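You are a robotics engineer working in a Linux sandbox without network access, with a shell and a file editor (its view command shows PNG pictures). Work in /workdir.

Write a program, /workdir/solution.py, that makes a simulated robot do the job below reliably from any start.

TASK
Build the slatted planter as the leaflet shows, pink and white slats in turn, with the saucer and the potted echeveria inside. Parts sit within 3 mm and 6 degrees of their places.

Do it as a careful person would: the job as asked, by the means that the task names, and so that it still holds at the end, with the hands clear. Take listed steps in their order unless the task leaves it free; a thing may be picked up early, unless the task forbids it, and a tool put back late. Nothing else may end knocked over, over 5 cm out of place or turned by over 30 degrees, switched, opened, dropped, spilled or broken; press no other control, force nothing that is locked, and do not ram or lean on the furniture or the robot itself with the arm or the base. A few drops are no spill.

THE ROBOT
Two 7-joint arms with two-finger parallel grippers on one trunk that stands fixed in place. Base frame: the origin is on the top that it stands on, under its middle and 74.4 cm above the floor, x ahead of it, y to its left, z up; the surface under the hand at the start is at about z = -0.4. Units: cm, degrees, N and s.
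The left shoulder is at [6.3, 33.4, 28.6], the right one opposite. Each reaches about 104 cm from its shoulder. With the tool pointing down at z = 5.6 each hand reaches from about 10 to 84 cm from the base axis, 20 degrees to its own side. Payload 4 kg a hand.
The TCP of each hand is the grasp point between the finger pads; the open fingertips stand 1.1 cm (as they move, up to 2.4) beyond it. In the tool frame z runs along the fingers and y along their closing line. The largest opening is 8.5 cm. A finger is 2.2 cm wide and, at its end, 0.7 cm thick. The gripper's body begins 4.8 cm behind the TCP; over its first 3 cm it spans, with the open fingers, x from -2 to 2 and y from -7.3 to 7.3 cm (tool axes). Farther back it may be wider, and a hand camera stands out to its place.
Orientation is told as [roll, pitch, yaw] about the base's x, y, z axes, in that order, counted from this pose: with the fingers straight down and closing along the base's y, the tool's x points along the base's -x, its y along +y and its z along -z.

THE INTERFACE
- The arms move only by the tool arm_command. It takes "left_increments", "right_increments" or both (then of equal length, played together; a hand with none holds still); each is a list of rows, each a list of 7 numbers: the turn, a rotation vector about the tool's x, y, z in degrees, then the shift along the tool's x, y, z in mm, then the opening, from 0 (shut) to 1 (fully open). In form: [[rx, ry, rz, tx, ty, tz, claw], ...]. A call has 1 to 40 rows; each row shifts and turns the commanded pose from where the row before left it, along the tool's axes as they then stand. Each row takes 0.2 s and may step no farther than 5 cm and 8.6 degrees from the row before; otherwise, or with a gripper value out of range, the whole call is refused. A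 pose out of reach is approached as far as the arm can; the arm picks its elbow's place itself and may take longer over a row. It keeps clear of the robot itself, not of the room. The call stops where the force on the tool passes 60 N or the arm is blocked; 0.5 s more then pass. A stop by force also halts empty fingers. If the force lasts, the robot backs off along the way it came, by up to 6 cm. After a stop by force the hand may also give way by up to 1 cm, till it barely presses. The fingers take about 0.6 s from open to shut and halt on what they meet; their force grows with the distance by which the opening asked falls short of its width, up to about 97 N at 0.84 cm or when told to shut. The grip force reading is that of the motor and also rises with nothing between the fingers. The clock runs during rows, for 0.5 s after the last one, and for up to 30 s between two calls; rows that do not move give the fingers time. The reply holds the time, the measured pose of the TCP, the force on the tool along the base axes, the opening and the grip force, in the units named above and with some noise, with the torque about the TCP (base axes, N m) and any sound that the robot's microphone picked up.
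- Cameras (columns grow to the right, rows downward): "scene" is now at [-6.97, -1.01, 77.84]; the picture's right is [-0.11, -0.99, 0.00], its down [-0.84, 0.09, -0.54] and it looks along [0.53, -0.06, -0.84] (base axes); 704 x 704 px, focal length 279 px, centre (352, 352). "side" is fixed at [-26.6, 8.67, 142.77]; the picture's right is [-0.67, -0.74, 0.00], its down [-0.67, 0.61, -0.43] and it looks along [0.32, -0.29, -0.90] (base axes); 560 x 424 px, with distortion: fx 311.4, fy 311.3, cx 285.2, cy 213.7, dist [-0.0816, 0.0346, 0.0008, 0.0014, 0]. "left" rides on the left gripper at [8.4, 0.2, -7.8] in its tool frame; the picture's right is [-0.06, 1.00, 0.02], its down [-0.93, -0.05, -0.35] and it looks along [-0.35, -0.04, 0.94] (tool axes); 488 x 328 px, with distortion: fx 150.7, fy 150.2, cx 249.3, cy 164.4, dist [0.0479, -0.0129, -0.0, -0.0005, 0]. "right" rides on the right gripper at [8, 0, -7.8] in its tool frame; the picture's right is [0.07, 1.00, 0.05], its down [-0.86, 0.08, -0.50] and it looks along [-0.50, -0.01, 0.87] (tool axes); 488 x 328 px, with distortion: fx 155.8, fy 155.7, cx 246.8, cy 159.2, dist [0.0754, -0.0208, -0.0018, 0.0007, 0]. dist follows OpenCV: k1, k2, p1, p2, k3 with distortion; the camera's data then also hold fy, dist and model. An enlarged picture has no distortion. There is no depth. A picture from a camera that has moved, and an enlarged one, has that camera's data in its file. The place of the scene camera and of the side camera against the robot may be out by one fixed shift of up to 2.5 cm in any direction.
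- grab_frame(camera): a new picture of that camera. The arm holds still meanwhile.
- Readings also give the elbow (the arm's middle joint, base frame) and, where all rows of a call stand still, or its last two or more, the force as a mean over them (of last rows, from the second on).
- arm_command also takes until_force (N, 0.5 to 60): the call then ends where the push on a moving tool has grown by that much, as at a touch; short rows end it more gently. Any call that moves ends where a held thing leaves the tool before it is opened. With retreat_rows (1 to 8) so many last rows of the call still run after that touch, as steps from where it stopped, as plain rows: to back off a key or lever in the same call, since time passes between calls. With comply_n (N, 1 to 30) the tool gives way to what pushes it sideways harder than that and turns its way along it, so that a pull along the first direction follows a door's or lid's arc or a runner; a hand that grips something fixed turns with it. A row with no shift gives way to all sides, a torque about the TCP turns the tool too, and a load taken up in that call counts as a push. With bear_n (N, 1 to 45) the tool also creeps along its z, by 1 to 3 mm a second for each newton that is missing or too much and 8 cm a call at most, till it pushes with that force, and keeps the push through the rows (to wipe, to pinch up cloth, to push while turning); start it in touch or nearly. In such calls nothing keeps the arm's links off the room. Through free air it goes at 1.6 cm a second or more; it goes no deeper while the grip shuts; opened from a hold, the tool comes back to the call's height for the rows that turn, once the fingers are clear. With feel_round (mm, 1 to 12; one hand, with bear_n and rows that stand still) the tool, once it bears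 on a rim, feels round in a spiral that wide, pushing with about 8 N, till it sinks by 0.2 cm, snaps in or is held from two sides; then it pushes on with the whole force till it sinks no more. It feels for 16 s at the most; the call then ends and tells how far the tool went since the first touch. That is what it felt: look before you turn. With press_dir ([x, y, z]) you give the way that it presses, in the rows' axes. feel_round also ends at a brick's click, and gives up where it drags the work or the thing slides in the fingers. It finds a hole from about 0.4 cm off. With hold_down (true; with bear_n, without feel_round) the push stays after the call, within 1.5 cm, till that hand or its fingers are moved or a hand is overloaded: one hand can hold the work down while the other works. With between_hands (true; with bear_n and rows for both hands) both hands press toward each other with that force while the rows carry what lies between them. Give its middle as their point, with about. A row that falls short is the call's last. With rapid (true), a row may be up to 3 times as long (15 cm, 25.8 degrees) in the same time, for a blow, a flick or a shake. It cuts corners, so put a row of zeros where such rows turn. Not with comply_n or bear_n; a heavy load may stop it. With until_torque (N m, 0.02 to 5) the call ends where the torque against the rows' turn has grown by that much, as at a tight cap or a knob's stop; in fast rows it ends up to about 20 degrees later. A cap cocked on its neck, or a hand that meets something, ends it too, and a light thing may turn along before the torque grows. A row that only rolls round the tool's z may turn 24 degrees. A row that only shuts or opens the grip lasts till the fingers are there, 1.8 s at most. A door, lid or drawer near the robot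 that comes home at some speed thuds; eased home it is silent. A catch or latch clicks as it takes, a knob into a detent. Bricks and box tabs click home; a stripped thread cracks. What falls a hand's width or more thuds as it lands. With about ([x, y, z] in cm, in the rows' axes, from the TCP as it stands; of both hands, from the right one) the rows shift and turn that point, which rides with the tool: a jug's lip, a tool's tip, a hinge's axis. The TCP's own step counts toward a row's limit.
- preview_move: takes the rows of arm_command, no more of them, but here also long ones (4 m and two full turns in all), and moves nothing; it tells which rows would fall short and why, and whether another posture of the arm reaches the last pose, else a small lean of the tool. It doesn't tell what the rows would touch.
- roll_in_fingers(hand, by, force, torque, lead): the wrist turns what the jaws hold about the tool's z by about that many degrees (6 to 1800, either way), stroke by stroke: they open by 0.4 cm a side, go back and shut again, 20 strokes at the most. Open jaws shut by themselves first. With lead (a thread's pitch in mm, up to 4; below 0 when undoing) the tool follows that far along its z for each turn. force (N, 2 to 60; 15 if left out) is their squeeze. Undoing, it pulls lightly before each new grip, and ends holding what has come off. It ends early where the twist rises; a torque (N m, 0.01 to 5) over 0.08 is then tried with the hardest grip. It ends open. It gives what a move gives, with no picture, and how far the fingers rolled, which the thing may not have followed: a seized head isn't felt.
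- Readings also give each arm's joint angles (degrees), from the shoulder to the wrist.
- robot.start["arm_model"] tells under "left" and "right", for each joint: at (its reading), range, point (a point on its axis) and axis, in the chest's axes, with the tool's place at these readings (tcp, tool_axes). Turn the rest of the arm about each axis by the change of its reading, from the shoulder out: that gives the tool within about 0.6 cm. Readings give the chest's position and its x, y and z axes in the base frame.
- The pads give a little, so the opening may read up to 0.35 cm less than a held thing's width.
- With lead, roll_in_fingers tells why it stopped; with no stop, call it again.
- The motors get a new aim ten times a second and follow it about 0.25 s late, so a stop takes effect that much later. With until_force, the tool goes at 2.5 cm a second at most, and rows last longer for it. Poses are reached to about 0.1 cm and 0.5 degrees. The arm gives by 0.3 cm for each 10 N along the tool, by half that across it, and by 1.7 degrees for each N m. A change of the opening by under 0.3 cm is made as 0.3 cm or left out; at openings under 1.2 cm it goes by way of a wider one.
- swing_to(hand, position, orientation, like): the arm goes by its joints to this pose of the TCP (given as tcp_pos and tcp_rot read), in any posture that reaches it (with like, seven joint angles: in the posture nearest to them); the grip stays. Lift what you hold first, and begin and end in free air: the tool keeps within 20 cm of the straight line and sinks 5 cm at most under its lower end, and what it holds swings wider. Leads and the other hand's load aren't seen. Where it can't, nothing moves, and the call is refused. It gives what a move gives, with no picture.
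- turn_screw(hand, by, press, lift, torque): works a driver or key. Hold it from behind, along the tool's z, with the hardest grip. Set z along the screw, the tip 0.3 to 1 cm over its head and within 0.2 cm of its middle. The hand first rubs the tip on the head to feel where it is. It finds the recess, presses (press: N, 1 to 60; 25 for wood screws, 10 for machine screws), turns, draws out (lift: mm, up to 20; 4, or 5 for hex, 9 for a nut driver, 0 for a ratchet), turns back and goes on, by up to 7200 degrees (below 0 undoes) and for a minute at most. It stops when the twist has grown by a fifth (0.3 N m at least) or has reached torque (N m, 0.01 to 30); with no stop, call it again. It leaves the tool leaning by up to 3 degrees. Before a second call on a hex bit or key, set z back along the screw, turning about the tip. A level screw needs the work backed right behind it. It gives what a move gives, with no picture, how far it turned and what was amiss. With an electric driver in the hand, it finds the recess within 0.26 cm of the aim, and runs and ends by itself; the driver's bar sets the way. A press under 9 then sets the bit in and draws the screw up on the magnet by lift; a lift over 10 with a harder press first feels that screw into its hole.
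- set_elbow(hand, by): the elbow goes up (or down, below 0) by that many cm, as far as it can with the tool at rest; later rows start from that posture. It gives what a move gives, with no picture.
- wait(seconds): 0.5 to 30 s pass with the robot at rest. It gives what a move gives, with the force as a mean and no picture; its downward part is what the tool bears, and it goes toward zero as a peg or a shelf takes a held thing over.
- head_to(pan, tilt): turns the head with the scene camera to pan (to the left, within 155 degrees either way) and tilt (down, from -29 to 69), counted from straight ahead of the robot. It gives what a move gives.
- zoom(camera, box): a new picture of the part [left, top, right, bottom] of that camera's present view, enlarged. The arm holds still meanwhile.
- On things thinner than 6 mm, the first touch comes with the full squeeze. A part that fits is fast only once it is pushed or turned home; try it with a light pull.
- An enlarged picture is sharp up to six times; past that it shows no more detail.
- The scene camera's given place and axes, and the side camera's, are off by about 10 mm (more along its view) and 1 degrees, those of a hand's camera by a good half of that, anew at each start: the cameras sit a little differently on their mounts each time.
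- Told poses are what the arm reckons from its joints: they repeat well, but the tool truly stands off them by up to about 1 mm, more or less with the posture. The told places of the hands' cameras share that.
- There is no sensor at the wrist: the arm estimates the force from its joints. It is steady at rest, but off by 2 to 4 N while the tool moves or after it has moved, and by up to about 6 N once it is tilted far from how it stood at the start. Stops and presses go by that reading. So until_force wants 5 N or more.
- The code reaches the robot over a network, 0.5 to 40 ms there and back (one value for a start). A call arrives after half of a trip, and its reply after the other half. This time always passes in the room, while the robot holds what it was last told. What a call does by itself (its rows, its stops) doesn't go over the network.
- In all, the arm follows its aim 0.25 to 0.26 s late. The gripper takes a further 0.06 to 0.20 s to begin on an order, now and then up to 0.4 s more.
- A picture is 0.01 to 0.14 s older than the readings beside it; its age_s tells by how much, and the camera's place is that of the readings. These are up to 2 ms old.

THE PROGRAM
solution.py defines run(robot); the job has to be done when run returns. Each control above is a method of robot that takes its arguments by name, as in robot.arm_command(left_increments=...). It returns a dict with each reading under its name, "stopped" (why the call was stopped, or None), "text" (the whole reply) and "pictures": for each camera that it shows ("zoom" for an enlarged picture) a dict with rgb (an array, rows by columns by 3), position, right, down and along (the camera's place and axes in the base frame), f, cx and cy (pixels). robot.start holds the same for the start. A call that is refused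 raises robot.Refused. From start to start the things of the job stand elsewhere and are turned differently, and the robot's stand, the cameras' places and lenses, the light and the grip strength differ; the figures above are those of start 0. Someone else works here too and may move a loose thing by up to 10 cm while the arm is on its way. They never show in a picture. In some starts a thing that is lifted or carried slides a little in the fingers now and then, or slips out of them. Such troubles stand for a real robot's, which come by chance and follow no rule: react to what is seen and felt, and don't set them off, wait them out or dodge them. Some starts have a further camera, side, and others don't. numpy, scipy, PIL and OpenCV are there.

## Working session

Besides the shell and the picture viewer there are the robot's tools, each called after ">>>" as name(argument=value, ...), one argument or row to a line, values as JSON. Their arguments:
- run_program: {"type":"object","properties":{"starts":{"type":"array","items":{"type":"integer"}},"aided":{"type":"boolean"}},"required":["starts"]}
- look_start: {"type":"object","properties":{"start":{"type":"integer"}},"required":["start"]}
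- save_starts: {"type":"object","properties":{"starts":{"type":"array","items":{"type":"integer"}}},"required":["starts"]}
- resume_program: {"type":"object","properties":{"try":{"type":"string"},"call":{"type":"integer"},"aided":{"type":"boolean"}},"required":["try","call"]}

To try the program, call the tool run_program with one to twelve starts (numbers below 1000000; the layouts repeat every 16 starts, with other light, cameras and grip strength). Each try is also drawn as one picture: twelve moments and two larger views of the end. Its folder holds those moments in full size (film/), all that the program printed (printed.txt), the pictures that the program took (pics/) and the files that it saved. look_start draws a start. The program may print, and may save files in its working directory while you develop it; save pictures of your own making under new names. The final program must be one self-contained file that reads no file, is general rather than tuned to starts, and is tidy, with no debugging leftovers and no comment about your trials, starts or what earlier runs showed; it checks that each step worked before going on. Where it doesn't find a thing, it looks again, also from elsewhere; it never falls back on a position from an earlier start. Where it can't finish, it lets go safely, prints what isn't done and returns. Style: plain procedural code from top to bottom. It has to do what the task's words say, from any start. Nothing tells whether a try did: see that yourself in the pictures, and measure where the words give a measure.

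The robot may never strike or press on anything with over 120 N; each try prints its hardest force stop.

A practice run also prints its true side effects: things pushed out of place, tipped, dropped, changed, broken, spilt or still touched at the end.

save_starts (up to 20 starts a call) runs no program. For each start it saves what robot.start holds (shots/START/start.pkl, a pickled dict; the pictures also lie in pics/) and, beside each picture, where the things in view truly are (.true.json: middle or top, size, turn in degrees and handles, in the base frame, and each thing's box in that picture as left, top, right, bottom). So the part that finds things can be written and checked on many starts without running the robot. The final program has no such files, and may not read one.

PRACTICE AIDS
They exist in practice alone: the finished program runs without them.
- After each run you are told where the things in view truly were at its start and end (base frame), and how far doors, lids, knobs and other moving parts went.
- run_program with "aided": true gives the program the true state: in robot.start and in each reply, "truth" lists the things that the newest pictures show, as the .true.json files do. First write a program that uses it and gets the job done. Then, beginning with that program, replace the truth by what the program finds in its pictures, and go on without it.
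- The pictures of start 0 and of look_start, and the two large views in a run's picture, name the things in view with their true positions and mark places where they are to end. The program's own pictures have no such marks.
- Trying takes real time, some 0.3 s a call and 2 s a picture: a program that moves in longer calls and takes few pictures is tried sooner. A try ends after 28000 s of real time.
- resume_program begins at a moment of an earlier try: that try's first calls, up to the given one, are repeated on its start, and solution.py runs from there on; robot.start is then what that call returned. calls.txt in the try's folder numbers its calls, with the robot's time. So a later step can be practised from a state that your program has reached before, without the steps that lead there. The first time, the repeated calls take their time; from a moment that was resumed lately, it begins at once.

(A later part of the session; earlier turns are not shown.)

```bash
cd /workdir/dev && cat p4.py
```

```text
# ---------------------------------------------------------------- choosing a grip and a seat

def slat_flips():
    return [np.eye(4)] + [turn(180 * axis) for axis in (Z, X, Y)]


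def grip(frame, depth, width, margin, cost=0.0, use='build'):
    """A grip whose fingertips reach so deep along the frame's z, to build the part in, pass it on or set it aside."""
    return {'hold': frame @ shift(0, 0, depth - fingertip(width)), 'width': width, 'use': use,
            'cost': cost + {'build': 0, 'pass': 5, 'aside': 12}[use], 'opening': min(FULL_OPENING, width + margin)}


def slat_grips(scale, upright):
    down, grips = turn(Y * 180), []
    for flip in slat_flips():
        for lean, aside in product(steps(18 if upright else 30, 6), [0] if upright else steps(0.7, 0.7)):
            frame = flip @ shift(aside, 0, SLAT_L / 2 * scale - 1.2) @ down @ turn(Y * lean)
            grips.append(grip(frame, 1.3, SLAT_T * scale, 1.9, abs(lean) / 20 + abs(aside)))
        if upright:
            continue
        for (roll, width), along, lean in product(((0, SLAT_T), (90, SLAT_W)), (1.7, 1.0, 2.6, 0, -1.3, -2.6),
                                                  range(0, 121, 15)):
            frame = flip @ shift(0, 0, along) @ turn(Z * roll) @ down @ turn(Y * lean)
            for depth, margin in product((0.9, 0.5, 0.1, -0.08), (1.6, 0.6)):
                cost = abs(lean - 90) / 60 + 0.3 / (depth + 0.3) + abs(along - 1.7) + 0.5 / margin
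                grips.append(grip(frame, depth, width * scale, margin, cost, 'pass' if along > 0 else 'aside'))
        for lean, depth, margin in product(range(0, 180, 15), (0.5, 0.12), (1.2, 0.6)):
            frame = flip @ turn(X * 90) @ turn(Y * lean)
            grips.append(grip(frame, depth, SLAT_L * scale, margin, 0.5 / margin - depth, 'aside'))
    return grips


def ring_grips(scale, upright):
    inner = np.sqrt((RING_BORE * scale) ** 2 - 1.1 ** 2)
    wall = PLATE_R * scale - inner
    grips = [grip(pointing_down((0, 0, 0), yaw) @ shift(0, way * (inner + wall / 2), 0), depth, wall, 1.6, 1 - depth)
             for yaw, way, depth in product(range(0, 360, 45), (1, -1), (RING_H * scale, 0.8))]
    for yaw, roll, lean in [] if upright else product(range(0, 360, 45), (90, -90), steps(30, 15)):
        frame = turn(Z * yaw) @ shift(PLATE_R * scale, 0, -RING_H * scale / 2) @ turn(Y * -90) @ turn(Z * roll)
        grips.append(grip(frame @ turn(Y * lean), 1.7, RING_H * scale, 1.6, abs(lean) / 30, 'pass'))
    return grips


def grips_for(job, part):
    scale = job['scale']
    if part['kind'] in ('slat', 'ring'):
        return (slat_grips if part['kind'] == 'slat' else ring_grips)(scale, is_upright(part))
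    radius, depth, margins = (SAUCER_R, 0.95, (1.6, 0.8)) if part['kind'] == 'saucer' else (POT_R, 1.35, (3, 1.6))
    frames = [(turn(Y * 180), 0, 'build')]
    if part['kind'] == 'saucer':
        frames.append((shift(0, 0, -SAUCER_H * scale), 0, 'pass'))
    elif not is_upright(part):  # a slanted grip can stand a lying pot up; with a square one it can at least be turned
        frames += [(shift(0, 0, -POT_COLLAR / 2) @ turn(Y * (180 - lean)), abs(lean - 45) / 10, 'aside')
                   for lean in (35, 45, 55, 85, -85)]
    return [grip(turn(Z * yaw) @ frame, depth * scale, 2 * radius * scale, margin, cost + 0.5 / margin, use)
            for yaw, margin, (frame, cost, use) in product(range(0, 360, 15), margins, frames)]


def seats_for(job, part):
    """All the poses, in the base's frame, in which the part is where the leaflet wants it."""
    scale = job['scale']
    if part['kind'] == 'slat':
        slots = [slot_frame(k, scale) @ shift(0, 0, (SLAT_L / 2 - BASE_DEPTH) * scale)
                 for k in range(part['colour'] == 'white', 8, 2)]
        taken = [other['seat'][:3, 3] for other in job['parts'] if 'seat' in other and other is not part]
        return [slot @ flip for slot in slots if norm(taken - slot[:3, 3], axis=1).min() > 1 for flip in slat_flips()]
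    top = {'saucer': SAUCER_H, 'ring': SLAT_L, 'pot': POT_H + SAUCER_FLOOR}[part['kind']] - BASE_DEPTH
    return [shift(0, 0, top * scale) @ turn(Z * yaw) for yaw in range(0, 360, 45 if part['kind'] == 'ring' else 15)]


def release_opening(part, width):
    return width + {'slat': 0.85, 'ring': 1.1, 'saucer': 1.4, 'pot': 2.6}[part['kind']]


def cheapest(options, extra):
    """Of (cost, ...) options the one whose cost with its extra cost is least, or None if none is possible."""
    best, least = None, np.inf
    for option in sorted(options, key=lambda entry: entry[0]):
        if option[0] >= least:
            break
        cost = option[0] + extra(*option[1:])
        if cost < least:
            best, least = (cost, *option[1:]), cost
    return best


def crowding(job, pose, opening, points):
    """A cost for how near the hand comes to other things at this pose and on its way in."""
    room = clearance(job, placed(pose, hand_boxes(opening)), points)
    for back in (2.5, 5):
        if room > 0.05:
            room = min(room, clearance(job, placed(pose @ shift(0, 0, -back), hand_boxes(opening)), points))
    return 0.6 / room - 0.2 if room > 0.05 else np.inf


def choose_seat(job, hand, part, hold, width, points):
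    """The seat that this hand reaches best with this hold: (cost, seat, tool pose) or None."""
    poses = [(seat, job['base']['pose'] @ seat @ hold) for seat in seats_for(job, part)]
    options = [(strain(job, hand, pose), seat, pose) for seat, pose in poses if pose[2, 2] < -0.8]
    return cheapest(options, lambda seat, pose: 0.3 * crowding(job, pose, release_opening(part, width), points))


def choose_grip(job, part, hands):
    """The best hand and grip for the part as it lies: (cost, hand, grip) or None."""
    points, options = obstacles(job, part), []
    for option, hand in product(grips_for(job, part), hands):
        pose = part['pose'] @ option['hold']
        if pose[2, 2] < -0.6:
            failures = sum(2 + (who == hand and pose[:3, 0] @ tried[:3, 0] > 0.9) for who, tried in part.get('failed', [])
                           if norm(gap(pose, tried)[:3]) < 0.8 and abs(pose[:3, 1] @ tried[:3, 1]) > 0.9)
            cost = max(strain(job, hand, pose), strain(job, hand, pose @ shift(0, 0, -4)))
            cost += option['cost'] + failures + 0.3 * (hand in job['parked']) + 3 * (1 + pose[2, 2])
            options.append((cost, hand, option))

    def extra(hand, option):
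        pose = part['pose'] @ option['hold']
        if not clearance(job, placed(pose, gripper_boxes(option['width'])), points):
            return np.inf
        cost = crowding(job, pose, option['opening'], points)
        if option['use'] == 'build' and cost < np.inf:
            cost += (choose_seat(job, hand, part, option['hold'], option['width'], points) or (np.inf,))[0]
        return cost

    return cheapest(options, extra)


# ---------------------------------------------------------------- finding a part that has moved or fallen

def colour_mask(job, view, part):
    """Where the view shows the part's colour outside the things that are accounted for."""
    mask = (colour_map(view, part['colour']) > 0.5).astype(np.uint8)
    for other in job['parts']:
        points = carry(other['pose'], model_of(job, other)['skin'])
        if other is not part and other['colour'] == part['colour'] and carry(inv(view['pose']), points)[:, 2].min() > 1:
            cv2.fillConvexPoly(mask, cv2.convexHull(np.rint(project(view, points)).astype(np.int32)), 0)
    if part['colour'] == 'white':  # the table is white, too
        pixels = np.dstack(np.indices(mask.shape)[::-1])
        mask[off_board(job, on_level(view, pixels, board_level(job))) > -0.5] = 0
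    size = int(0.3 * view['f'] / (view['pose'][2, 3] - board_level(job))) + 1
    return cv2.morphologyEx(mask, cv2.MORPH_OPEN, np.ones((size, size)))


def likely_places(job, view, part):
    """Where in a wide view the part may lie, by its colour or by a flat slat's outline; the likeliest first."""
    _, _, stats, middles = cv2.connectedComponentsWithStats(colour_mask(job, view, part))
    patches = []
    for area, point in zip(stats[1:, cv2.CC_STAT_AREA], on_level(view, middles[1:], board_level(job) + 1.5)):
        area = area / pixels_per_cm(view, point) ** 2 / radius_of(job, part) ** 2
        if 0.1 < area < 6 and within_fence(job, point) and not hidden(view['pose'][:3, 3], point[None], view['hides'])[0]:
            patches.append((abs(np.log(area / 1.2)) + norm(point[:2] - part['pose'][:2, 3]) / 10, point))
    places = [point for _, point in sorted(patches, key=lambda entry: entry[0])[:2]]
    if part['kind'] == 'slat':
        spots = part['pose'][:3, 3] + grid(steps(21, 0.35), steps(21, 0.35), [0])
        spots[:, 2] = floor_under(job, spots) + SLAT_T / 2
        flat = [shift(part['pose'][:3, 3]) @ turn(Z * yaw) @ turn(X * 90) for yaw in range(0, 180, 9)]
        pose, share = match(job, [view], part, flat, spots[within_fence(job, spots)] - part['pose'][:3, 3], 0.35,
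                            (1, 1, 0.3, 5, 5, 9), 6)
        if share > SURE and all(norm(point[:2] - pose[:2, 3]) > 2 for point in places):
            places.append(pose[:3, 3])
    return places


def all_poses(job, part, point):
    """The part turned every way about this point."""
    middle = bounds(model_of(job, part))[0]
    tilts, rolls = {'slat': (range(0, 91, 10), np.arange(0, 180, 22.5)),
                    'ring': (range(0, 91, 10), range(0, 45, 9))}.get(part['kind'], (range(0, 181, 10), [0]))
    poses = []
    for tilt in tilts:
        for yaw, roll in product(np.linspace(0, 360, int(32 * np.sin(np.radians(tilt))) + 1, endpoint=False), rolls):
            pose = shift(point) @ turn(Z * yaw) @ turn(Y * tilt) @ turn(Z * roll) @ inv(middle)
            poses.append(above_floor(job, part, pose))
    return poses


def identify(job, part, point):
    """Looks at this place from three sides for the part, lying in any way; tells whether it is there."""
    hand = nearer_hand(job, point)
    views = look_around(job, hand, point, radius_of(job, part) + 3, easy_yaw(job, hand, point), 3)
    cells = point + grid(steps(5, 0.3), steps(5, 0.3), np.arange(-2.4, 8, 0.3))
    cells = cells[cells[:, 2] > floor_under(job, cells)]
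    for view in views:
        pixels = project(view, cells)
        cells = cells[(pick(colour_mask(job, view, part), pixels) > 0) & in_frame(view, pixels)]
    offsets = grid(steps(1.4, 0.35), steps(1.4, 0.35), (0, 0.45, 0.9, 1.35))
    for middle in [cells.mean(0), point] if len(cells) > 20 else [point]:
        pose, share = match(job, views, part, all_poses(job, part, middle - Z), offsets, 0.35, (1, 1, 1, 15, 15, 15), 16)
        pose, share = match(job, views, part, [pose], grid(*[steps(0.3, 0.15)] * 3), 0.15, (1, 1, 1, 9, 9, 9))
        if share > SURE:
            part['pose'] = above_floor(job, part, pose)
            return True
    return False


def seek(job, part):
    """Searches for a part that isn't where it was: from the hand, from the head, and from the hand farther off."""
    last = np.r_[part['pose'][:2, 3], board_level(job)]
    for offset in ((0, 0, 0), None, (7, 0, 0), (0, 12, 0), (0, -12, 0)):
        if offset is None:
            view = look_from_head(job, last, 25)
        else:
            hand = nearer_hand(job, last + offset)
            over = pointing_down(last + offset + 22 * Z, easy_yaw(job, hand, last + offset))
            cruise_to(job, hand, over @ shift(-3, 0, 0))
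            view = look(job, hand, last + offset, 22)
        if part['kind'] != 'slat':
            part['pose'] = shift(*last[:2], part['home'][2, 3])
            if spot_upright(job, view, part):
                hand = nearer_hand(job, part['pose'][:3, 3])
                if locate(job, hand, part, easy_yaw(job, hand, part['pose'][:3, 3])):
                    return True
        if any(identify(job, part, point) for point in likely_places(job, view, part)):
            return True
    return False


def watch_pot(job, hand, part):
    """The pot is tall enough to be in a hand's way, so where it is near the part, see where it stands now."""
    pot = next(other for other in job['parts'] if other['kind'] == 'pot')
    apart = norm(pot['pose'][:2, 3] - part['pose'][:2, 3])
    if pot is part or 'seat' in pot or apart > (18 if part['pose'][2, 3] > board_level(job) + 3 else 24):
        return
    before = pot['pose']
    seen = spot_upright(job, look(job, hand, middle_of(job, pot), 14), pot, 0.35)
    if not seen or norm(gap(before, pot['pose'])[:2]) > 1:
        for view in look_around(job, hand, middle_of(job, pot), 14, yaw_of(job['aim'][hand])):
            spot_upright(job, view, pot, 0.35)


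# ---------------------------------------------------------------- picking up

def holding(job, hand, part):
    """Whether the fingers are held apart by the part."""
    width = job['now'][hand + '_grip_width']
    return width > max(0.3, job['opening'][hand] + 0.07) and abs(width - part['width']) < 0.7


def close_on(job, hand, part, choice, views):
    """Comes up to the part, measures it once more from near, and grips it; tells whether it is held."""
    model, others = model_of(job, part), boxes_near(job, part['pose'][:3, 3], part)
    if not move(job, hand, part['pose'] @ choice['hold'] @ shift(0, 0, -4), rest=1):
        return False
    view = look(job, hand, middle_of(job, part), radius_of(job, part) + 0.8)
    pose, _ = fit(views + [view], model, part['pose'], (0.3, 0.3, 0.15, 0.7, 0.7, 2), others)
    if fit([view], model, pose, (0.05, 0.05, 0.05, 0.3, 0.3, 0.3), others, 0.1)[1] < 0.8 * SURE:
        return False
    part['pose'], part['width'] = above_floor(job, part, pose), choice['width']
    goal = part['pose'] @ choice['hold']
    settle(job, hand, goal @ shift(0, 0, -3))
    if move(job, hand, goal, stride=0.5, until_force=TOUCH):
        settle(job, hand, goal)
    else:
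        move(job, hand, job['aim'][hand] @ shift(0, 0, -0.12))
    if norm(gap(tool_pose(job, hand), goal)[:3]) > 0.3:
        return False
    set_opening(job, hand, {'slat': 0, 'ring': choice['width'] - 1}.get(part['kind'], choice['width'] - 0.4))
    part['held'] = inv(tool_pose(job, hand)) @ part['pose']
    return holding(job, hand, part)


def back_off(job, hand, opening):
    set_opening(job, hand, opening)
    move(job, hand, job['aim'][hand] @ shift(0, 0, -4), stride=1.5)


def pick_up(job, part):
    """Finds the part and grips it; gives the hand and the grip, or None."""
    for _ in range(9):
        if part.pop('lost', False) and not seek(job, part):
            part['lost'] = True
            break
        _, hand, choice = choose_grip(job, part, SIDE) or (0, nearer_hand(job, part['pose'][:3, 3]), None)
        yaw = yaw_of(part['pose'] @ choice['hold']) if choice else easy_yaw(job, hand, part['pose'][:3, 3])
        views = locate(job, hand, part, yaw)
        if not views:
            part['lost'] = True
            continue
        watch_pot(job, hand, part)
        _, _, choice = choose_grip(job, part, [hand]) or (0, hand, None)
< truncated lines 280-305 >
... way for slopes, way in zip(view['slopes'], unit(pixels[99] - pixels[0])))
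        slope[hidden(view['pose'][:3, 3], points, view['hides'])] = 0
        slope = norm(slope.reshape(3, 100, 3).mean(0), axis=1)
        clear = slope / (slope + 0.03)
        scores.append(clear[0] + clear[-1] - clear[7:-7].max() - 0.15 * min(1, abs(slide) / 0.3))
    return slides[np.argmax(scores)]


def measure_held(job, hand, part):
    """Sees how the part sits in the fingers, where it may have slid; tells whether it is still there."""
    if not holding(job, hand, part):
        return False
    tool, model, held = tool_pose(job, hand), model_of(job, part), part['held']
    part['pose'], down = tool @ held, -tool[2, :3]
    view = look(job, hand, middle_of(job, part), radius_of(job, part) + 0.8)
    view['pose'] = inv(tool) @ view['pose']
    view['hides'] = placed(inv(tool), view['hides'] + boxes_near(job, tool[:3, 3], part))
    if part['kind'] == 'slat':
        slide = slide_of(view, held, down, job['scale']) if abs(held[1, 1]) > 0.9 and is_upright(part) else 0
        held = nudged(held, down * slide * (abs(slide) > 0.21))
        held, _ = fit([view], model, held, (0.002, 0.15, 0.002, 0.5, 0.01, 0.5))
    else:
        tilted = [nudged(held, 0, (X if part['kind'] == 'ring' else Y) * tilt) for tilt in steps(12, 4)]
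        held, share = fit([view], model, held, (0.04, 0.15, 0.02, 0.5, 0.1, 1))
        for guess in search([view], model, tilted, np.outer(np.arange(-0.6, 1.6, 0.1), down), 0.1):
            pose, seen = fit([view], model, guess, (0.3, 0.3, 1, 8, 8, 3))
            if seen > share + 0.05:
                held, share = pose, seen
    part['held'], part['pose'] = held, tool @ held
    return True


def carry_to(job, hand, part, goal):
    """Lifts the part till its way is free, and takes it to a place over the goal."""
    start, points = job['aim'][hand], obstacles(job, part)
    boxes = hand_boxes(part['width']) + placed(part['held'], [bounds(model_of(job, part))])
    for height in max(start[2, 3], goal[2, 3]) + np.arange(0, 20):
        ends = at_height(start, height), at_height(goal, height)
        way = [ends[0]] + route(job, hand, *ends, 1.5)
        if all(clearance(job, placed(nudged(pose, -Z), boxes), points) > 0.7 for pose in way):
            break
    arrived = move(job, hand, ends[0], stride=2.0) and move(job, hand, ends[1], stride=3.0, rest=1)
    part['pose'] = tool_pose(job, hand) @ part['held']
    return arrived


def lower_into(job, hand, goal, entry):
    """Feels down to the goal, which lies so deep in its seat; gives how far above the goal the hand stops."""
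    for force in (TOUCH, TOUCH, 2.5 * TOUCH):
        move(job, hand, at_height(job['aim'][hand], goal[2, 3] - 0.35), stride=0.3, until_force=force)
        left = tool_pose(job, hand)[2, 3] - goal[2, 3]
        if left < 0.3 or abs(left - entry) < 0.35:
            break
    return left


def build_in(job, hand, part):
    """Takes the held part to its seat and lets go of it there; tells whether it went in."""
    plan = choose_seat(job, hand, part, inv(part['held']), part['width'], obstacles(job, part))
    if not plan or not carry_to(job, hand, part, plan[2]):
        return False
    seat, entry = plan[1], BASE_DEPTH * job['scale']
    hover = (SLAT_L if part['kind'] == 'pot' else entry) + 1.1
    for x, y in ((0, 0), (0, 0), (0.22, 0), (-0.22, 0), (0, 0.2), (0, -0.2), (0.45, 0), (-0.45, 0)):
        if not measure_held(job, hand, part):
            return False
        move(job, hand, nudged(job['base']['pose'] @ seat @ inv(part['held']), Z * hover), stride=2.0, rest=1)
        if not measure_held(job, hand, part):
            return False
        measure_planter(job, [look(job, hand, job['base']['pose'][:3, 3] + 2 * Z, PLATE_R + 1.8)], part)
        goal = job['base']['pose'] @ seat @ shift(x, y, 0) @ inv(part['held'])
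        settle(job, hand, nudged(goal, Z * (hover - 0.3)))
        left = lower_into(job, hand, goal, entry)
        if left < (0.3 if part['kind'] in ('slat', 'ring') else 0.55) or not holding(job, hand, part):
            part['seat'], part['pose'] = seat, job['base']['pose'] @ seat
            back_off(job, hand, release_opening(part, part['width']))
            return True
        move(job, hand, at_height(job['aim'][hand], goal[2, 3] + hover), stride=1.0, rest=1)
    return False


def resting_poses(job, part, points, avoid):
    """Poses, with their costs, in which the part can be left: in a rack, or on a free spot of the board."""
    model, here, poses = model_of(job, part), middle_of(job, part), []
    if part['kind'] == 'slat':
        slots = [rack['pose'] @ place for rack in job['parts'] if rack['kind'] == 'rack'
                 for place in rack_places(job['scale'])]
        slots = [slot for slot in slots if clearance(job, placed(nudged(slot, 1.5 * Z), model['boxes']), points)]
        poses = [(max(0, 14 - norm(slot[:2, 3] - avoid[:2])) - 3, slot @ flip) for slot in slots for flip in slat_flips()]
    spots = np.r_[here[:2], board_level(job)] + grid(steps(30, 1.5), steps(45, 1.5), [0])
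    spots = spots[off_board(job, spots) < -5]
    costs = norm(spots - here, axis=1) / 30 + np.maximum(0, 18 - norm((spots - avoid)[:, :2], axis=1)) / 2
    costs += np.maximum(0, 4.5 + radius_of(job, part) - cKDTree(points[:, :2]).query(spots[:, :2])[0])
    ups = [(0, up) for up in ((X, -X, Y, -Y) if part['kind'] == 'slat' else [Z])] + [(6, part['pose'][2, :3])]
    for index, (extra, up), yaw in product(np.argsort(costs)[:60:6], ups, steps(180, 30)):
        pose = nudged(nudged(part['pose'], 0, swing(part['pose'][:3, :3] @ up, Z)), 0, Z * yaw)
        outside = carry(pose, model['skin'])
        pose = nudged(pose, spots[index] - (*outside[:, :2].mean(0), outside[:, 2].min()))
        poses.append((costs[index] + extra + pose[0, 2] * (part['kind'] == 'pot'), pose))
    return poses


def set_aside(job, hand, part, avoid=np.zeros(3)):
    """Puts the held part down out of the way, and away from the place to avoid."""
    points, opening = obstacles(job, part), release_opening(part, part['width'])
    goals = [(cost, pose, pose @ inv(part['held'])) for cost, pose in resting_poses(job, part, points, avoid)]
    options = [(cost + strain(job, hand, goal) + 9 * short, pose, nudged(goal, Z * short))
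               for (cost, pose, goal), short in product(goals, (0.2, 1.5)) if goal[2, 2] < -0.2]
    plan = cheapest(options, lambda pose, goal: crowding(job, goal, opening, points))
    if plan and carry_to(job, hand, part, nudged(plan[2], 3 * Z)) and measure_held(job, hand, part):
        goal = plan[1] @ inv(part['held'])
        settle(job, hand, nudged(goal, 3.5 * Z))
        move(job, hand, nudged(goal, -0.4 * Z), stride=0.3, until_force=TOUCH)
    part['pose'] = tool_pose(job, hand) @ part['held']
    back_off(job, hand, opening)


def make_room(job, part):
    """Sets aside a neighbour that keeps the hand from gripping the part; tells whether it did."""
    here = middle_of(job, part)
    movable = [other for other in job['parts'] if other is not part and other['kind'] != 'rack'
               and ('seat' not in other or (other['kind'] == 'slat' and part['kind'] != 'pot'))]
    movable = sorted(movable, key=lambda other: norm(middle_of(job, other) - here))[:7]
    groups = [*combinations(movable, 1), *combinations(movable[:5], 2), *(movable[:count] for count in range(3, 8))]
    for group in groups:
        rest = [other for other in job['parts'] if not any(other is member for member in group)]
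        if choose_grip({**job, 'parts': rest}, part, SIDE):
            for other in group:
                taken = choose_grip(job, other, SIDE) and pick_up(job, other)
                if taken:
                    other.pop('seat', None)
                    set_aside(job, taken[0], other, here)
                    return True
    return False


def plan_hand_over(job, giver, part):
    """Where this hand holds the part out, and how the other one takes it: (cost, tool pose, grip) or None."""
    taker, options = OTHER[giver], []
    own = skin(hand_boxes(part['width'] + 2)[2:], 0.7) + 99 * Z
    for choice in grips_for(job, {**part, 'pose': np.eye(4)}):
        relative = part['held'] @ choice['hold']
        if choice['use'] != 'build' or relative[2, 2] > 0.4:
            continue
        room = clearance(job, placed(nudged(relative, 99 * Z), hand_boxes(choice['opening'])), own)
        for yaw, tilt in product(steps(40, 20), steps(30, 15)) if room > 0.1 else []:
            across = unit(Z - relative[:3, 2]) * SIDE[taker]
            ahead = unit(np.cross(Z + relative[:3, 2] - 0.3 * X, across))
            give = np.eye(4)
            give[:3, :3] = ahead, across, np.cross(ahead, across)
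            give = shift(job['base']['pose'][:3, 3] + (9, 0, 15)) @ turn(Z * yaw) @ turn(X * tilt) @ give
            cost = strain(job, giver, give) + strain(job, taker, give @ relative) + (abs(yaw) + abs(tilt)) / 100
            options.append((cost + 3 * choice['cost'], give, choice))
    points = obstacles(job, part)
    return cheapest(options, lambda give, choice: crowding(job, give, part['width'], points)
                    + crowding(job, give @ part['held'] @ choice['hold'], choice['opening'], points))


def hand_over(job, giver, part):
    """Passes the part to the other hand, which takes it by its free end; gives the hand that holds it then."""
    plan = plan_hand_over(job, giver, part)
    if not plan or not carry_to(job, giver, part, plan[1]) or not holding(job, giver, part):
        return giver
    taker, choice, given, views = OTHER[giver], plan[2], dict(part), []
    goal, give = part['pose'] @ choice['hold'], tool_pose(job, giver)
    job['opening'][taker] = choice['opening']
    move(job, taker, goal @ shift(0, 0, -16))
    for aside in (6, -6):
        move(job, taker, goal @ shift(-3, aside, -7), rest=1)
        views.append(look(job, taker, middle_of(job, part), radius_of(job, part) + 1.5))
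        views[-1]['hides'] += placed(give, gripper_boxes(part['width']))
    poses = [give @ turn(Y * tilt) @ part['held'] for tilt in steps(18, 6)]
    part['pose'], share = match(job, views, part, poses, grid(*[steps(1, 0.2)] * 3), 0.2, (1, 1, 1, 5, 5, 5))
    if share > 0.8 * SURE and close_on(job, taker, part, choice, views):
        back_off(job, giver, given['width'] + 2)
        leaver = giver
    else:
        part.update(given)
        back_off(job, taker, choice['opening'])
        leaver = taker
    move(job, leaver, job['aim'][leaver] @ shift(0, 0, -10))
    park(job, leaver)
    return OTHER[leaver]


def is_seated(job, hand, parts):
    """Looks whether these parts sit in their seats, if need be from a second side; the others lose their seats."""
    centre, doubtful = job['base']['pose'][:3, 3] + 3 * Z, [(part, None, 0) for part in parts]
    yaw, easy = yaw_of(job['aim'][hand]), easy_yaw(job, hand, centre)
    for yaw in (yaw, yaw + np.copysign(80, wrap(easy - yaw))):
        views = look_around(job, hand, centre, PLATE_R + 2, yaw)
        measure_planter(job, views, None)
        parts, doubtful = [entry[0] for entry in doubtful], []
        for part in parts:
            middle = bounds(model_of(job, part))[0]
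            pose, share = match(job, views, part, [part['pose']], np.outer(np.arange(0, 1.2, 0.2), Z), 0.2,
                                (0.3, 0.3, 0.3, 3, 3, 3))
            off = gap(part['pose'] @ middle, pose @ middle)
            if share < SURE or norm(off[:3]) > 0.3 or norm(off[3:5]) > 5:
                doubtful.append((part, pose, share))
        if not doubtful:
            break
    for part, pose, share in doubtful:
        del part['seat']
        part['pose'], part['lost'] = pose, share < SURE
    return not doubtful


def install(job, part):
    """Gets one part into its seat, trying again where it moves, slips or jams; tells whether the job can go on."""
    below = [other for other in job['parts'] if other['kind'] == {'ring': 'slat', 'pot': 'ring'}.get(part['kind'])]
    for _ in range(10):
        hand = 'right' if 'left' in job['parked'] else 'left'
        if below and is_upright(part) and not part.get('lost') and not is_seated(job, hand, below):
            return True
        taken = pick_up(job, part)
        if not taken:
            if part.get('lost') or choose_grip(job, part, SIDE) or not make_room(job, part):
                return False
            continue
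        hand, choice = taken
        holder = hand_over(job, hand, part) if choice['use'] == 'pass' else hand
        if (choice['use'] == 'build' or (holder != hand and not below)) and build_in(job, holder, part):
            if is_seated(job, holder, [part]):
                return True
        elif holding(job, holder, part):
            set_aside(job, holder, part)
        else:
            print('The %s slipped out of the fingers.' % name_of(part))
            back_off(job, holder, release_opening(part, part['width']))
            if not seek(job, part):
                return False
    return False


# ---------------------------------------------------------------- the job

def name_of(part):
    return {'slat': part['colour'] + ' slat', 'ring': 'top ring', 'pot': 'potted echeveria'}.get(part['kind'], 'saucer')


def still_to_do(job):
    """The parts that aren't built in, in the leaflet's order; of like ones, those near the working hand first."""
    order = ['saucer', 'pink slat', 'white slat', 'top ring', 'potted echeveria']
    side = -1 if 'left' in job['parked'] else 1
    loose = [part for part in job['parts'] if part['kind'] != 'rack' and 'seat' not in part]
    return sorted(loose, key=lambda part: (order.index(name_of(part)), -side * part['pose'][1, 3]))


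def build(job):
    """Does the job as far as it goes; gives what is left to do."""
    missing = survey(job)
    if missing:
        return ['all parts (the %s could not be found)' % missing]
    for _ in range(25):
        if not still_to_do(job) or not install(job, still_to_do(job)[0]):
            break
    return [name_of(part) for part in still_to_do(job)]


def let_go(job, hand):
    """Where the fingers still hold something, feels down till it stands, and opens them."""
    if job['now'][hand + '_grip_width'] > max(0.3, job['opening'][hand] + 0.15):
        job['aim'][hand] = tool_pose(job, hand)
        move(job, hand, at_height(job['aim'][hand], board_level(job)), stride=0.5, until_force=TOUCH)
        back_off(job, hand, job['now'][hand + '_grip_width'] + 1.2)


def run(robot):
    job = begin(robot)
    try:
        left = build(job)
    except (robot.Refused, ValueError, IndexError) as trouble:
        print('Stopped:', trouble)
        left = [name_of(part) for part in still_to_do(job)] or ['all parts']
    for hand in SIDE:
        let_go(job, hand)
        park(job, hand)
    print('Not done; still to be built in: %s.' % ', '.join(left) if left else 'The planter is built.')
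```

```bash
cd /workdir/dev && sed -n 276,308p p4.py; cat p3.py
```

```text
            part['lost'] = True
            continue
        watch_pot(job, hand, part)
        _, _, choice = choose_grip(job, part, [hand]) or (0, hand, None)
        if not choice:
            if choose_grip(job, part, [OTHER[hand]]):
                continue
            break
        goal = part['pose'] @ choice['hold']
        near = goal @ shift(0, 0, -4)
        job['opening'][hand] = choice['opening']
        if cruise_to(job, hand, at_height(near, max(near[2, 3], board_level(job) + CRUISE))):
            if close_on(job, hand, part, choice, views):
                return hand, choice
            back_off(job, hand, choice['opening'])
        part.setdefault('failed', []).append((hand, goal))
    return None


# ---------------------------------------------------------------- carrying and building in

def slide_of(view, held, down, scale):
    """How far a slat that shows only its narrow side has slid: that side is plain, and ends at the shoulders."""
    side = np.sign(carry(inv(held), view['pose'][:3, 3])[0])
    strip = grid([side * SLAT_W / 2], (-0.1, 0, 0.1), np.linspace(-1, 1, 100) * (SLAT_L / 2 - TENON_L)) * scale
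    slides, scores = np.arange(-0.9, 2.0, 0.02), []
    for slide in slides:
        points = carry(held, strip) + slide * down
        pixels = project(view, points)
        slope = sum(pick(slopes, pixels) * way for slopes, way in zip(view['slopes'], unit(pixels[99] - pixels[0])))
        slope[hidden(view['pose'][:3, 3], points, view['hides'])] = 0
        slope = norm(slope.reshape(3, 100, 3).mean(0), axis=1)
        clear = slope / (slope + 0.03)
# ---------------------------------------------------------------- what stands where
# A part is a dict of its kind, colour and pose; once it is built in, its seat is its pose in the base's frame.

def model_of(job, part):
    return job['models'][part['kind']]


def middle_of(job, part):
    return (part['pose'] @ bounds(model_of(job, part))[0])[:3, 3]


def radius_of(job, part):
    return bounds(model_of(job, part))[1].max()


def is_upright(part):
    return abs(part['pose'][2, 2]) > 0.99


def board_level(job):
    return job['base']['pose'][2, 3] - BASE_H * job['scale']


def off_board(job, points):
    """How far the points lie outside the board's outline."""
    local = carry(inv(job['base']['pose']), points)[..., :2] / job['scale']
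    return (abs(local - (BOARD_BACK, 0)) - (BOARD_W / 2, BOARD_L / 2)).max(-1)


def within_fence(job, points):
    """Whether the points are on the board, or on the strip of table at its sides and in front of it."""
    return np.minimum(off_board(job, points), off_board(job, points + 9 * job['base']['pose'][:3, 0])) < 3


def floor_under(job, points, margin=0.4):
    return board_level(job) - BOARD_H * (off_board(job, points) > margin)


def boxes_near(job, point, skip):
    """The boxes of the other parts that may hide this place from a camera."""
    return [solid for part in job['parts'] if part is not skip and norm(part['pose'][:2, 3] - point[:2]) < 16
            for solid in placed(part['pose'], model_of(job, part)['boxes'])]


def obstacles(job, skip):
    """Points on the other parts, and on a fence that keeps the hand off whatever stands round the board."""
    back, side = (BOARD_BACK + BOARD_W / 2) * job['scale'] + 1, BOARD_L / 2 * job['scale'] + 4
    slope = grid([back], steps(side, 1.5), np.arange(0, 28, 1.2))
    slope[:, 0] += 0.65 * slope[:, 2]
    walls = grid(steps(30, 1.5), [-side, side], np.arange(0, 17, 1.5))
    fence = carry(job['base']['pose'], np.vstack([slope - Z * BASE_H, walls - Z * BASE_H, job['models']['cleats']['skin']]))
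    return np.vstack([fence] + [carry(part['pose'], model_of(job, part)['skin'])
                                for part in job['parts'] if part is not skip])


def clearance(job, boxes, points):
    """How far the boxes stay from the points, up to 3 cm; 0 where they touch one or the table."""
    least = 3.0
    for pose, half in boxes:
        corners = carry(pose, grid(*[(-1, 1)] * 3) * half)
        if (corners[:, 2] < floor_under(job, corners) + 0.06).any():
            return 0.0
        near = points[((points > corners.min(0) - least) & (points < corners.max(0) + least)).all(1)]
        beyond = abs((near - pose[:3, 3]) @ pose[:3, :3]) - half
        least = norm(np.maximum(beyond, 0), axis=1).min(initial=least)
    return least


# ---------------------------------------------------------------- moving the arms

def tool_pose(job, hand):
    pose = shift(job['now'][hand + '_tcp_pos'])
    pose[:3, :3] = Rotation.from_euler('xyz', job['now'][hand + '_tcp_rot'], degrees=True).as_matrix()
    return pose @ turn(Y * 180)


def posture(job, hand, pose):
    """With the elbow up at this pose: the wrist's distance from the shoulder, its bend and its roll."""
    shoulder, upper_arm, forearm, tool = job['arms'][hand]
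    wrist = pose[:3, 3] - tool * pose[:3, 2] - shoulder
    span, way = norm(wrist), unit(wrist)
    along = min(upper_arm, (upper_arm ** 2 - forearm ** 2 + span ** 2) / (2 * span))
    elbow = way * along + unit(Z - way[2] * way) * np.sqrt(upper_arm ** 2 - along ** 2)
    direction = (wrist - elbow) @ pose[:3, :3]
    return span, between(direction, Z), -heading(direction)


def strain(job, hand, pose):
    """How awkward the pose is for this arm; infinite near the limits of its joints."""
    span, bend, roll = posture(job, hand, pose)
    if not (25.3 < span < 71 and 14 < bend < 108 and abs(roll) < 140):
        return np.inf
    return (roll / 140) ** 2 + 2 * (span / 71) ** 4


def easy_yaw(job, hand, point):
    """A yaw that leaves the wrist of a hand over this point room to roll both ways."""
    return heading(point - job['arms'][hand][0]) + 140 * SIDE[hand]


def route(job, hand, start, goal, stride):
    """Poses along a straight line; the wrist rolls the way that keeps it within its range."""
    offset, lean = goal[:3, 3] - start[:3, 3], swing(start[:3, 2], goal[:3, 2])
    roll = posture(job, hand, goal)[2] - posture(job, hand, start)[2]
    roll += wrap(heading((inv(turn(lean) @ start) @ goal)[:, 0]) - roll)
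    count = int(max(norm(offset) / stride, np.hypot(norm(lean), roll) / 8)) + 1
    return [nudged(start, offset * t, lean * t) @ turn(Z * roll * t) for t in np.arange(1, count + 1) / count]


def move(job, hand, *goals, stride=4.0, rest=0, **options):
    """Leads the hand through the goals; tells whether it got there."""
    poses = [job['aim'][hand]]
    for goal in goals:
        poses += route(job, hand, poses[-1], goal, stride)
    poses += poses[-1:] * rest
    rows = [np.r_[turn_of(step), 10 * step[:3, 3], job['opening'][hand] / FULL_OPENING].round(6).tolist()
            for step in inv(poses[:-1]) @ poses[1:]]
    job['parked'].discard(hand)
    for first in range(0, len(rows), 40):
        job['now'] = job['robot'].arm_command(**{hand + '_increments': rows[first:first + 40]}, **options)
        job['aim'][hand] = poses[min(first + 40, len(rows))]
        short = gap(job['aim'][hand], tool_pose(job, hand))
        if job['now']['stopped'] or norm(short[:3]) > 1.2 or norm(short[3:]) > 4:
            job['aim'][hand] = tool_pose(job, hand)
            return False
    return True


def settle(job, hand, goal, stride=2.5):
    """Moves to the goal and takes out what the readings say is left."""
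    arrived = move(job, hand, goal, stride=stride, rest=1)
    for _ in range(2):
        left = gap(tool_pose(job, hand), goal)
        if not arrived or (norm(left[:3]) < 0.04 and norm(left[3:]) < 0.3):
            break
        job['aim'][hand] = tool_pose(job, hand)
        arrived = move(job, hand, goal, rest=1)
    return arrived


def set_opening(job, hand, opening):
    job['opening'][hand] = float(np.clip(opening, 0, FULL_OPENING))
    move(job, hand, rest=2)


def at_height(pose, height):
    return nudged(pose, Z * (height - pose[2, 3]))


def cruise_to(job, hand, goal):
    """Takes an empty hand up, and across to a goal that is clear of the parts, with the other arm out of the way."""
    park(job, OTHER[hand])
    start, height = job['aim'][hand], board_level(job) + CRUISE
    ascent = [at_height(start, height)] if start[2, 3] < height - 0.5 else []
    return move(job, hand, *ascent, goal, rest=1)


def park(job, hand):
    """Takes the hand up and out to its own side, with the elbow up."""
    if hand in job['parked']:
        return
    start, side = job['aim'][hand], SIDE[hand]
    if start[2, 3] < 26:
        move(job, hand, at_height(start, 28))
    position = job['arms'][hand][0] + (24, 22 * side, 0)
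    for like in ({'like': [-42, 10, 0, 110, 0, 60, 75]}, {}):
        try:
            job['now'] = job['robot'].swing_to(hand=hand, position=position.tolist(), orientation=[0, 0, 145 * side],
                                               **like)
            job['aim'][hand] = tool_pose(job, hand)
            break
        except job['robot'].Refused:
            move(job, hand, nudged(job['aim'][hand], position + (10, -10 * side, 4) - job['aim'][hand][:3, 3]))
    job['parked'].add(hand)


# ---------------------------------------------------------------- looking

def camera_pose(picture):
    pose = shift(picture['position'])
    pose[:3, :3] = Rotation.from_matrix(np.c_[picture['right'], picture['down'], picture['along']]).as_matrix()
    return pose


def look(job, camera, point, radius):
    """An enlarged view of what lies within the radius of the point."""
    lens = job['lenses'][camera]
    holder = tool_pose(job, camera) if camera in SIDE else np.eye(4)
    local = carry(inv(holder @ job['mounts'][camera] @ job['errors'][camera]), point)
    size, density = np.array(lens['rgb'].shape[1::-1]), lens['f'] / max(local[2], 3)
    half = size * np.clip(radius * density / size[1], 1 / 12, 1 / 2)
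    middle = np.clip((lens['cx'], lens['cy']) + density * local[:2], half, size - half)
    frame = np.rint(np.r_[middle - half, middle + half]).astype(int).tolist()
    picture = job['robot'].zoom(camera=camera, box=frame)['pictures']['zoom']
    view = make_view(picture, camera_pose(picture) @ job['errors'][camera], job['board'].get(camera))
    if camera in SIDE:
        view['hides'] = placed(holder, gripper_boxes(job['now'][camera + '_grip_width'] + 0.1))
    return view


def learn_board(job, camera, view, points):
    """Notes the board's colour in this camera, which all other colours are measured against."""
    pixels = project(view, points)
    view['board'] = job['board'][camera] = np.median(pick(view['image'], pixels[in_frame(view, pixels)]), 0)


def look_around(job, hand, point, radius, yaw, count=2):
    """Views of the point from several places above it."""
    over = pointing_down((point[0], point[1], board_level(job) + CRUISE), yaw)
    places = [over @ shift(-x, y, -z) for z in (0, 6) for x, y in ((4, 7), (4, -7), (-1, 0), (7, 0), (0, 9), (0, -9))]
    places = [nudged(pose, Z * max(0, point[2] + 11 - over[2, 3])) for pose in places]
    places = [pose for pose in places if strain(job, hand, pose) < np.inf][:count]
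    views = []
    for pose in sorted(places, key=lambda pose: norm(pose[:3, 3] - job['aim'][hand][:3, 3])):
        cruise_to(job, hand, pose)
        views.append(look(job, hand, point, radius))
    return views


def nearer_hand(job, point):
    return min(SIDE, key=lambda hand: norm(point - job['arms'][hand][0]))


def above_floor(job, part, pose):
    """The pose, raised where the part would sink into the board or the table."""
    points = carry(pose, model_of(job, part)['skin'])
    return nudged(pose, Z * max(0, (floor_under(job, points, -0.4) - points[:, 2]).max()))


def match(job, views, part, poses, offsets, slack, spread, keep=3):
    """The pose near the given ones that fits the views best, and the share of the part's edges seen there."""
    model, others = model_of(job, part), boxes_near(job, poses[0][:3, 3], part)
    twins = [other['pose'] for other in job['parts'] if other is not part and other['kind'] == part['kind']]
    best = poses[0], 0.0
    for pose in search(views, model, poses, offsets, slack, part['colour'], others, keep):
        pose, share = fit(views, model, pose, spread, others, 1.3 * slack)
        if part['colour'] and colour_share(views, model, pose, part['colour'], others) < 0.35:
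            share *= 0.6
        if share > best[1] and all(norm(gap(pose, twin)[:3]) > 0.5 for twin in twins):
            best = pose, share
    return best


def turned_about(part, pose):
    """The pose at the yaws that look different for an upright part."""
    return [pose @ turn(Z * yaw) for yaw in (steps(20, 5) if part['kind'] in ('base', 'ring') else [0])]


def locate(job, hand, part, yaw):
    """Measures a part about where it is believed to be; gives the views, or None if it isn't there."""
    reach = 0.6 if part['kind'] == 'slat' else 2.0
    views = look_around(job, hand, middle_of(job, part), radius_of(job, part) + reach, yaw)
    offsets = grid(steps(reach, 0.2), steps(reach, 0.2), steps(0.9, 0.45) if part['kind'] == 'ring' else [0])
    pose, share = match(job, views, part, turned_about(part, part['pose']), offsets, 0.2, (1, 1, 0.2, 0.7, 0.7, 3))
    if share < SURE:
        return None
    part['pose'] = above_floor(job, part, pose)
    return views


def spot_upright(job, view, part, least=0.15):
    """Looks all over a wide view for the part standing upright; tells whether it is there."""
    best = None, least
    for spot in colour_spots(view, model_of(job, part), part['colour'], part['pose'][2, 3], 6):
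        if part is job['base'] or (within_fence(job, spot) and norm(spot[:2] - job['base']['pose'][:2, 3]) > 6):
            pose, share = match(job, [view], part, turned_about(part, shift(spot)),
                                grid(steps(1.5, 0.25), steps(1.5, 0.25), [0]), 0.25, (1, 1, 0.02, 0.1, 0.1, 3), 2)
            share *= colour_share([view], model_of(job, part), pose, part['colour'])
            best = max(best, (pose, share), key=lambda entry: entry[1])
    if best[0] is not None:
        part['pose'] = best[0]
    return best[0] is not None


def measure_planter(job, views, skip):
    """Measures the base with what is built on it: it has some play in its cleats, and the whole board can shift."""
    built = [part for part in job['parts'] if 'seat' in part and part is not skip]
    model = joined([(model_of(job, part), part['seat']) for part in built if part['kind'] not in ('saucer', 'pot')])
    others = [solid for part in job['parts'] if part is skip or part['kind'] in ('saucer', 'pot')
              for solid in placed(part['pose'], model_of(job, part)['boxes'])]
    before, spread = job['base']['pose'], (0.2, 0.2, 0.005, 0.01, 0.01, 1)
    fits = [fit(views, model, before, spread, others, 0.2)]
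    for reach, step, yaws in ((0.45, 0.15, [0]), (3, 0.2, steps(9, 3))):
        guesses = search(views, model, [before @ turn(Z * yaw) for yaw in yaws],
                         grid(steps(reach, step), steps(reach, step), [0]), step, None, others, 2)
        fits += [fit(views, model, guess, spread, others, 0.2) for guess in guesses]
        pose, share = max(fits, key=lambda entry: entry[1])
        if share > 0.6:
            break
    if share > SURE:
        for part in job['parts'] if norm(gap(before, pose)[:3]) > 0.6 else built:
            part['pose'] = pose @ inv(before) @ part['pose']
    return share > SURE


# ---------------------------------------------------------------- the first survey

def begin(robot):
    """The record of the job: the robot's state, its cameras and the parts."""
    job = {'robot': robot, 'now': robot.start, 'scale': 1.0, 'models': make_models(1.0), 'parked': set(), 'board': {},
           'arms': {}, 'aim': {}, 'opening': {}, 'lenses': dict(robot.start['pictures']), 'mounts': {},
           'errors': {camera: np.eye(4) for camera in ('left', 'right', 'scene')},
           'base': {'kind': 'base', 'colour': 'wood', 'pose': shift(0, 0, BASE_H + 0.4), 'seat': np.eye(4)}}
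    job['parts'] = [job['base']]
    for hand in SIDE:
        model = robot.start['arm_model'][hand]
        joints = np.array([model['point'][1], model['point'][3], model['point'][5], model['tcp']])
        job['arms'][hand] = joints[0] + robot.start['chest position'], *norm(np.diff(joints, axis=0), axis=1)
        job['aim'][hand], job['opening'][hand] = tool_pose(job, hand), FULL_OPENING
        job['mounts'][hand] = inv(job['aim'][hand]) @ camera_pose(job['lenses'][hand])
    return job


def look_from_head(job, point, radius, pan=0):
    """A view of the table from the head, with the arms out of the way."""
    for hand in SIDE:
        park(job, hand)
    if job.get('pan') != pan:
        job['robot'].head_to(pan=pan, tilt=60)
        job['lenses']['scene'] = job['robot'].grab_frame(camera='scene')['pictures']['scene']
        job['pan'], job['mounts']['scene'] = pan, camera_pose(job['lenses']['scene'])
    return look(job, 'scene', point, radius)


def calibrate(job, hand):
    """Looks at the base from several sides to learn how the hand's camera sits, the base's pose and the kit's size."""
    model, base = make_models(1.0)['base'], job['base']['pose']
    cameras, sightings = [], []
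    for yaw, pitch, aside, distance in ((130, 0, 0, 17), (50, 0, 0, 9), (130, -20, 0, 10), (130, 0, 7, 10),
                                        (130, 0, -7, 10), (210, 0, 0, 9)):
        aim = shift(base[:3, 3]) @ turn(Z * yaw * SIDE[hand]) @ turn(Y * (180 + pitch)) @ shift(-3, aside, -distance)
        park(job, OTHER[hand])
        move(job, hand, aim, rest=1)
        reach = 3.0 if sightings else 5.0
        view = look(job, hand, base[:3, 3], PLATE_R + reach - 1)
        offsets = grid(steps(reach, 0.2), steps(reach, 0.2), steps(1.5, 0.75))
        guesses = search([view], model, [base @ turn(Z * a) for a in (0, -3, 3)], offsets, 0.2, keep=3)
        pose, share = max((fit([view], model, guess, (1, 1, 1, 3, 3, 3), reach=0.3) for guess in guesses),
                          key=lambda entry: entry[1])
        if share > 0.7:
            if not sightings:
                learn_board(job, hand, view, carry(pose, circle(PLATE_R + 3, -BASE_H, 96)))
            cameras.append(view['pose'])
            sightings.append(inv(view['pose']) @ pose)
            base = at_height(shift(pose[:3, 3]) @ turn(Z * heading(pose[:, 0])), base[2, 3])
    if len(sightings) < 5:
        return False
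    error, base, scale, misfit = solve_mount(cameras, sightings)
    if misfit > 2.5:
        return False
    job['errors'][hand] = job['errors'][hand] @ error
    job['base']['pose'], job['scale'], job['models'] = base, scale, make_models(scale)
    return True


def find_slats(job, view):
    """Finds the two racks and the colour of each slat in them; the base's frame is set square to the racks."""
    base, slats = job['base']['pose'], []
    level = at_height(base, board_level(job) + RACK_H * job['scale'])
    offsets = grid(steps(20, 0.4), steps(36, 0.4), [0])
    for _ in range(2):
        pose, = search([view], job['models']['full rack'], [level @ turn(Z * yaw) for yaw in (45, 90, 135)], offsets,
                       0.4, keep=1)
        offsets = offsets[norm(offsets + level[:3, 3] - pose[:3, 3], axis=1) > RACK_L]
        rack, hand = {'kind': 'full rack', 'colour': None, 'pose': pose}, nearer_hand(job, pose[:3, 3])
        views = locate(job, hand, rack, heading(pose[:, 0]) + 90)
        if not views:
            return False
        job['parts'].append({**rack, 'kind': 'rack'})
        job['base']['pose'] = base @ turn(Z * 45 * round(heading((inv(base) @ pose)[:, 0]) / 45 - 2))
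        for place in rack_places(job['scale']):
            pose = rack['pose'] @ place
            pink = colour_share(views, job['models']['slat'], pose, 'pink') > 0.5
            slats.append({'kind': 'slat', 'colour': 'pink' if pink else 'white', 'pose': pose})
    job['parts'] += slats
    return sum(slat['colour'] == 'pink' for slat in slats) == 4


def survey(job):
    """Finds all the parts; gives the name of what it can't find."""
    missing = None
    for pan in (0, 12, -12):
        job['parts'] = [job['base']]
        view = look_from_head(job, 36 * X, 46, pan)
        learn_board(job, 'scene', view, 35 * X + grid(steps(12, 0.5), steps(32, 0.5), [0]))
        if not (spot_upright(job, view, job['base']) and calibrate(job, 'right') and calibrate(job, 'left')):
            missing = 'base'
            continue
        base = job['base']['pose']
        spot_upright(job, view, job['base'])
        seen, _ = fit([view], job['models']['base'], job['base']['pose'], (2, 2, 2, 0.1, 0.1, 3))
        corrected = shift(base[:3, 3] - seen[:3, 3]) @ view['pose']
        job['errors']['scene'] = job['errors']['scene'] @ inv(view['pose']) @ corrected
        job['base']['pose'], view['pose'] = base, corrected
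        missing = None if find_slats(job, view) else 'slats'
        for kind, colour, top in (('pot', 'clay', POT_H), ('saucer', 'blue', SAUCER_H), ('ring', 'wood', 1.9 * RING_H)):
            part = {'kind': kind, 'colour': colour, 'pose': shift(0, 0, board_level(job) + top * job['scale'])}
            job['parts'].append(part)
            if not spot_upright(job, view, part):
                missing = kind
            part['home'] = part['pose']
        if not missing:
            break
    return missing
```

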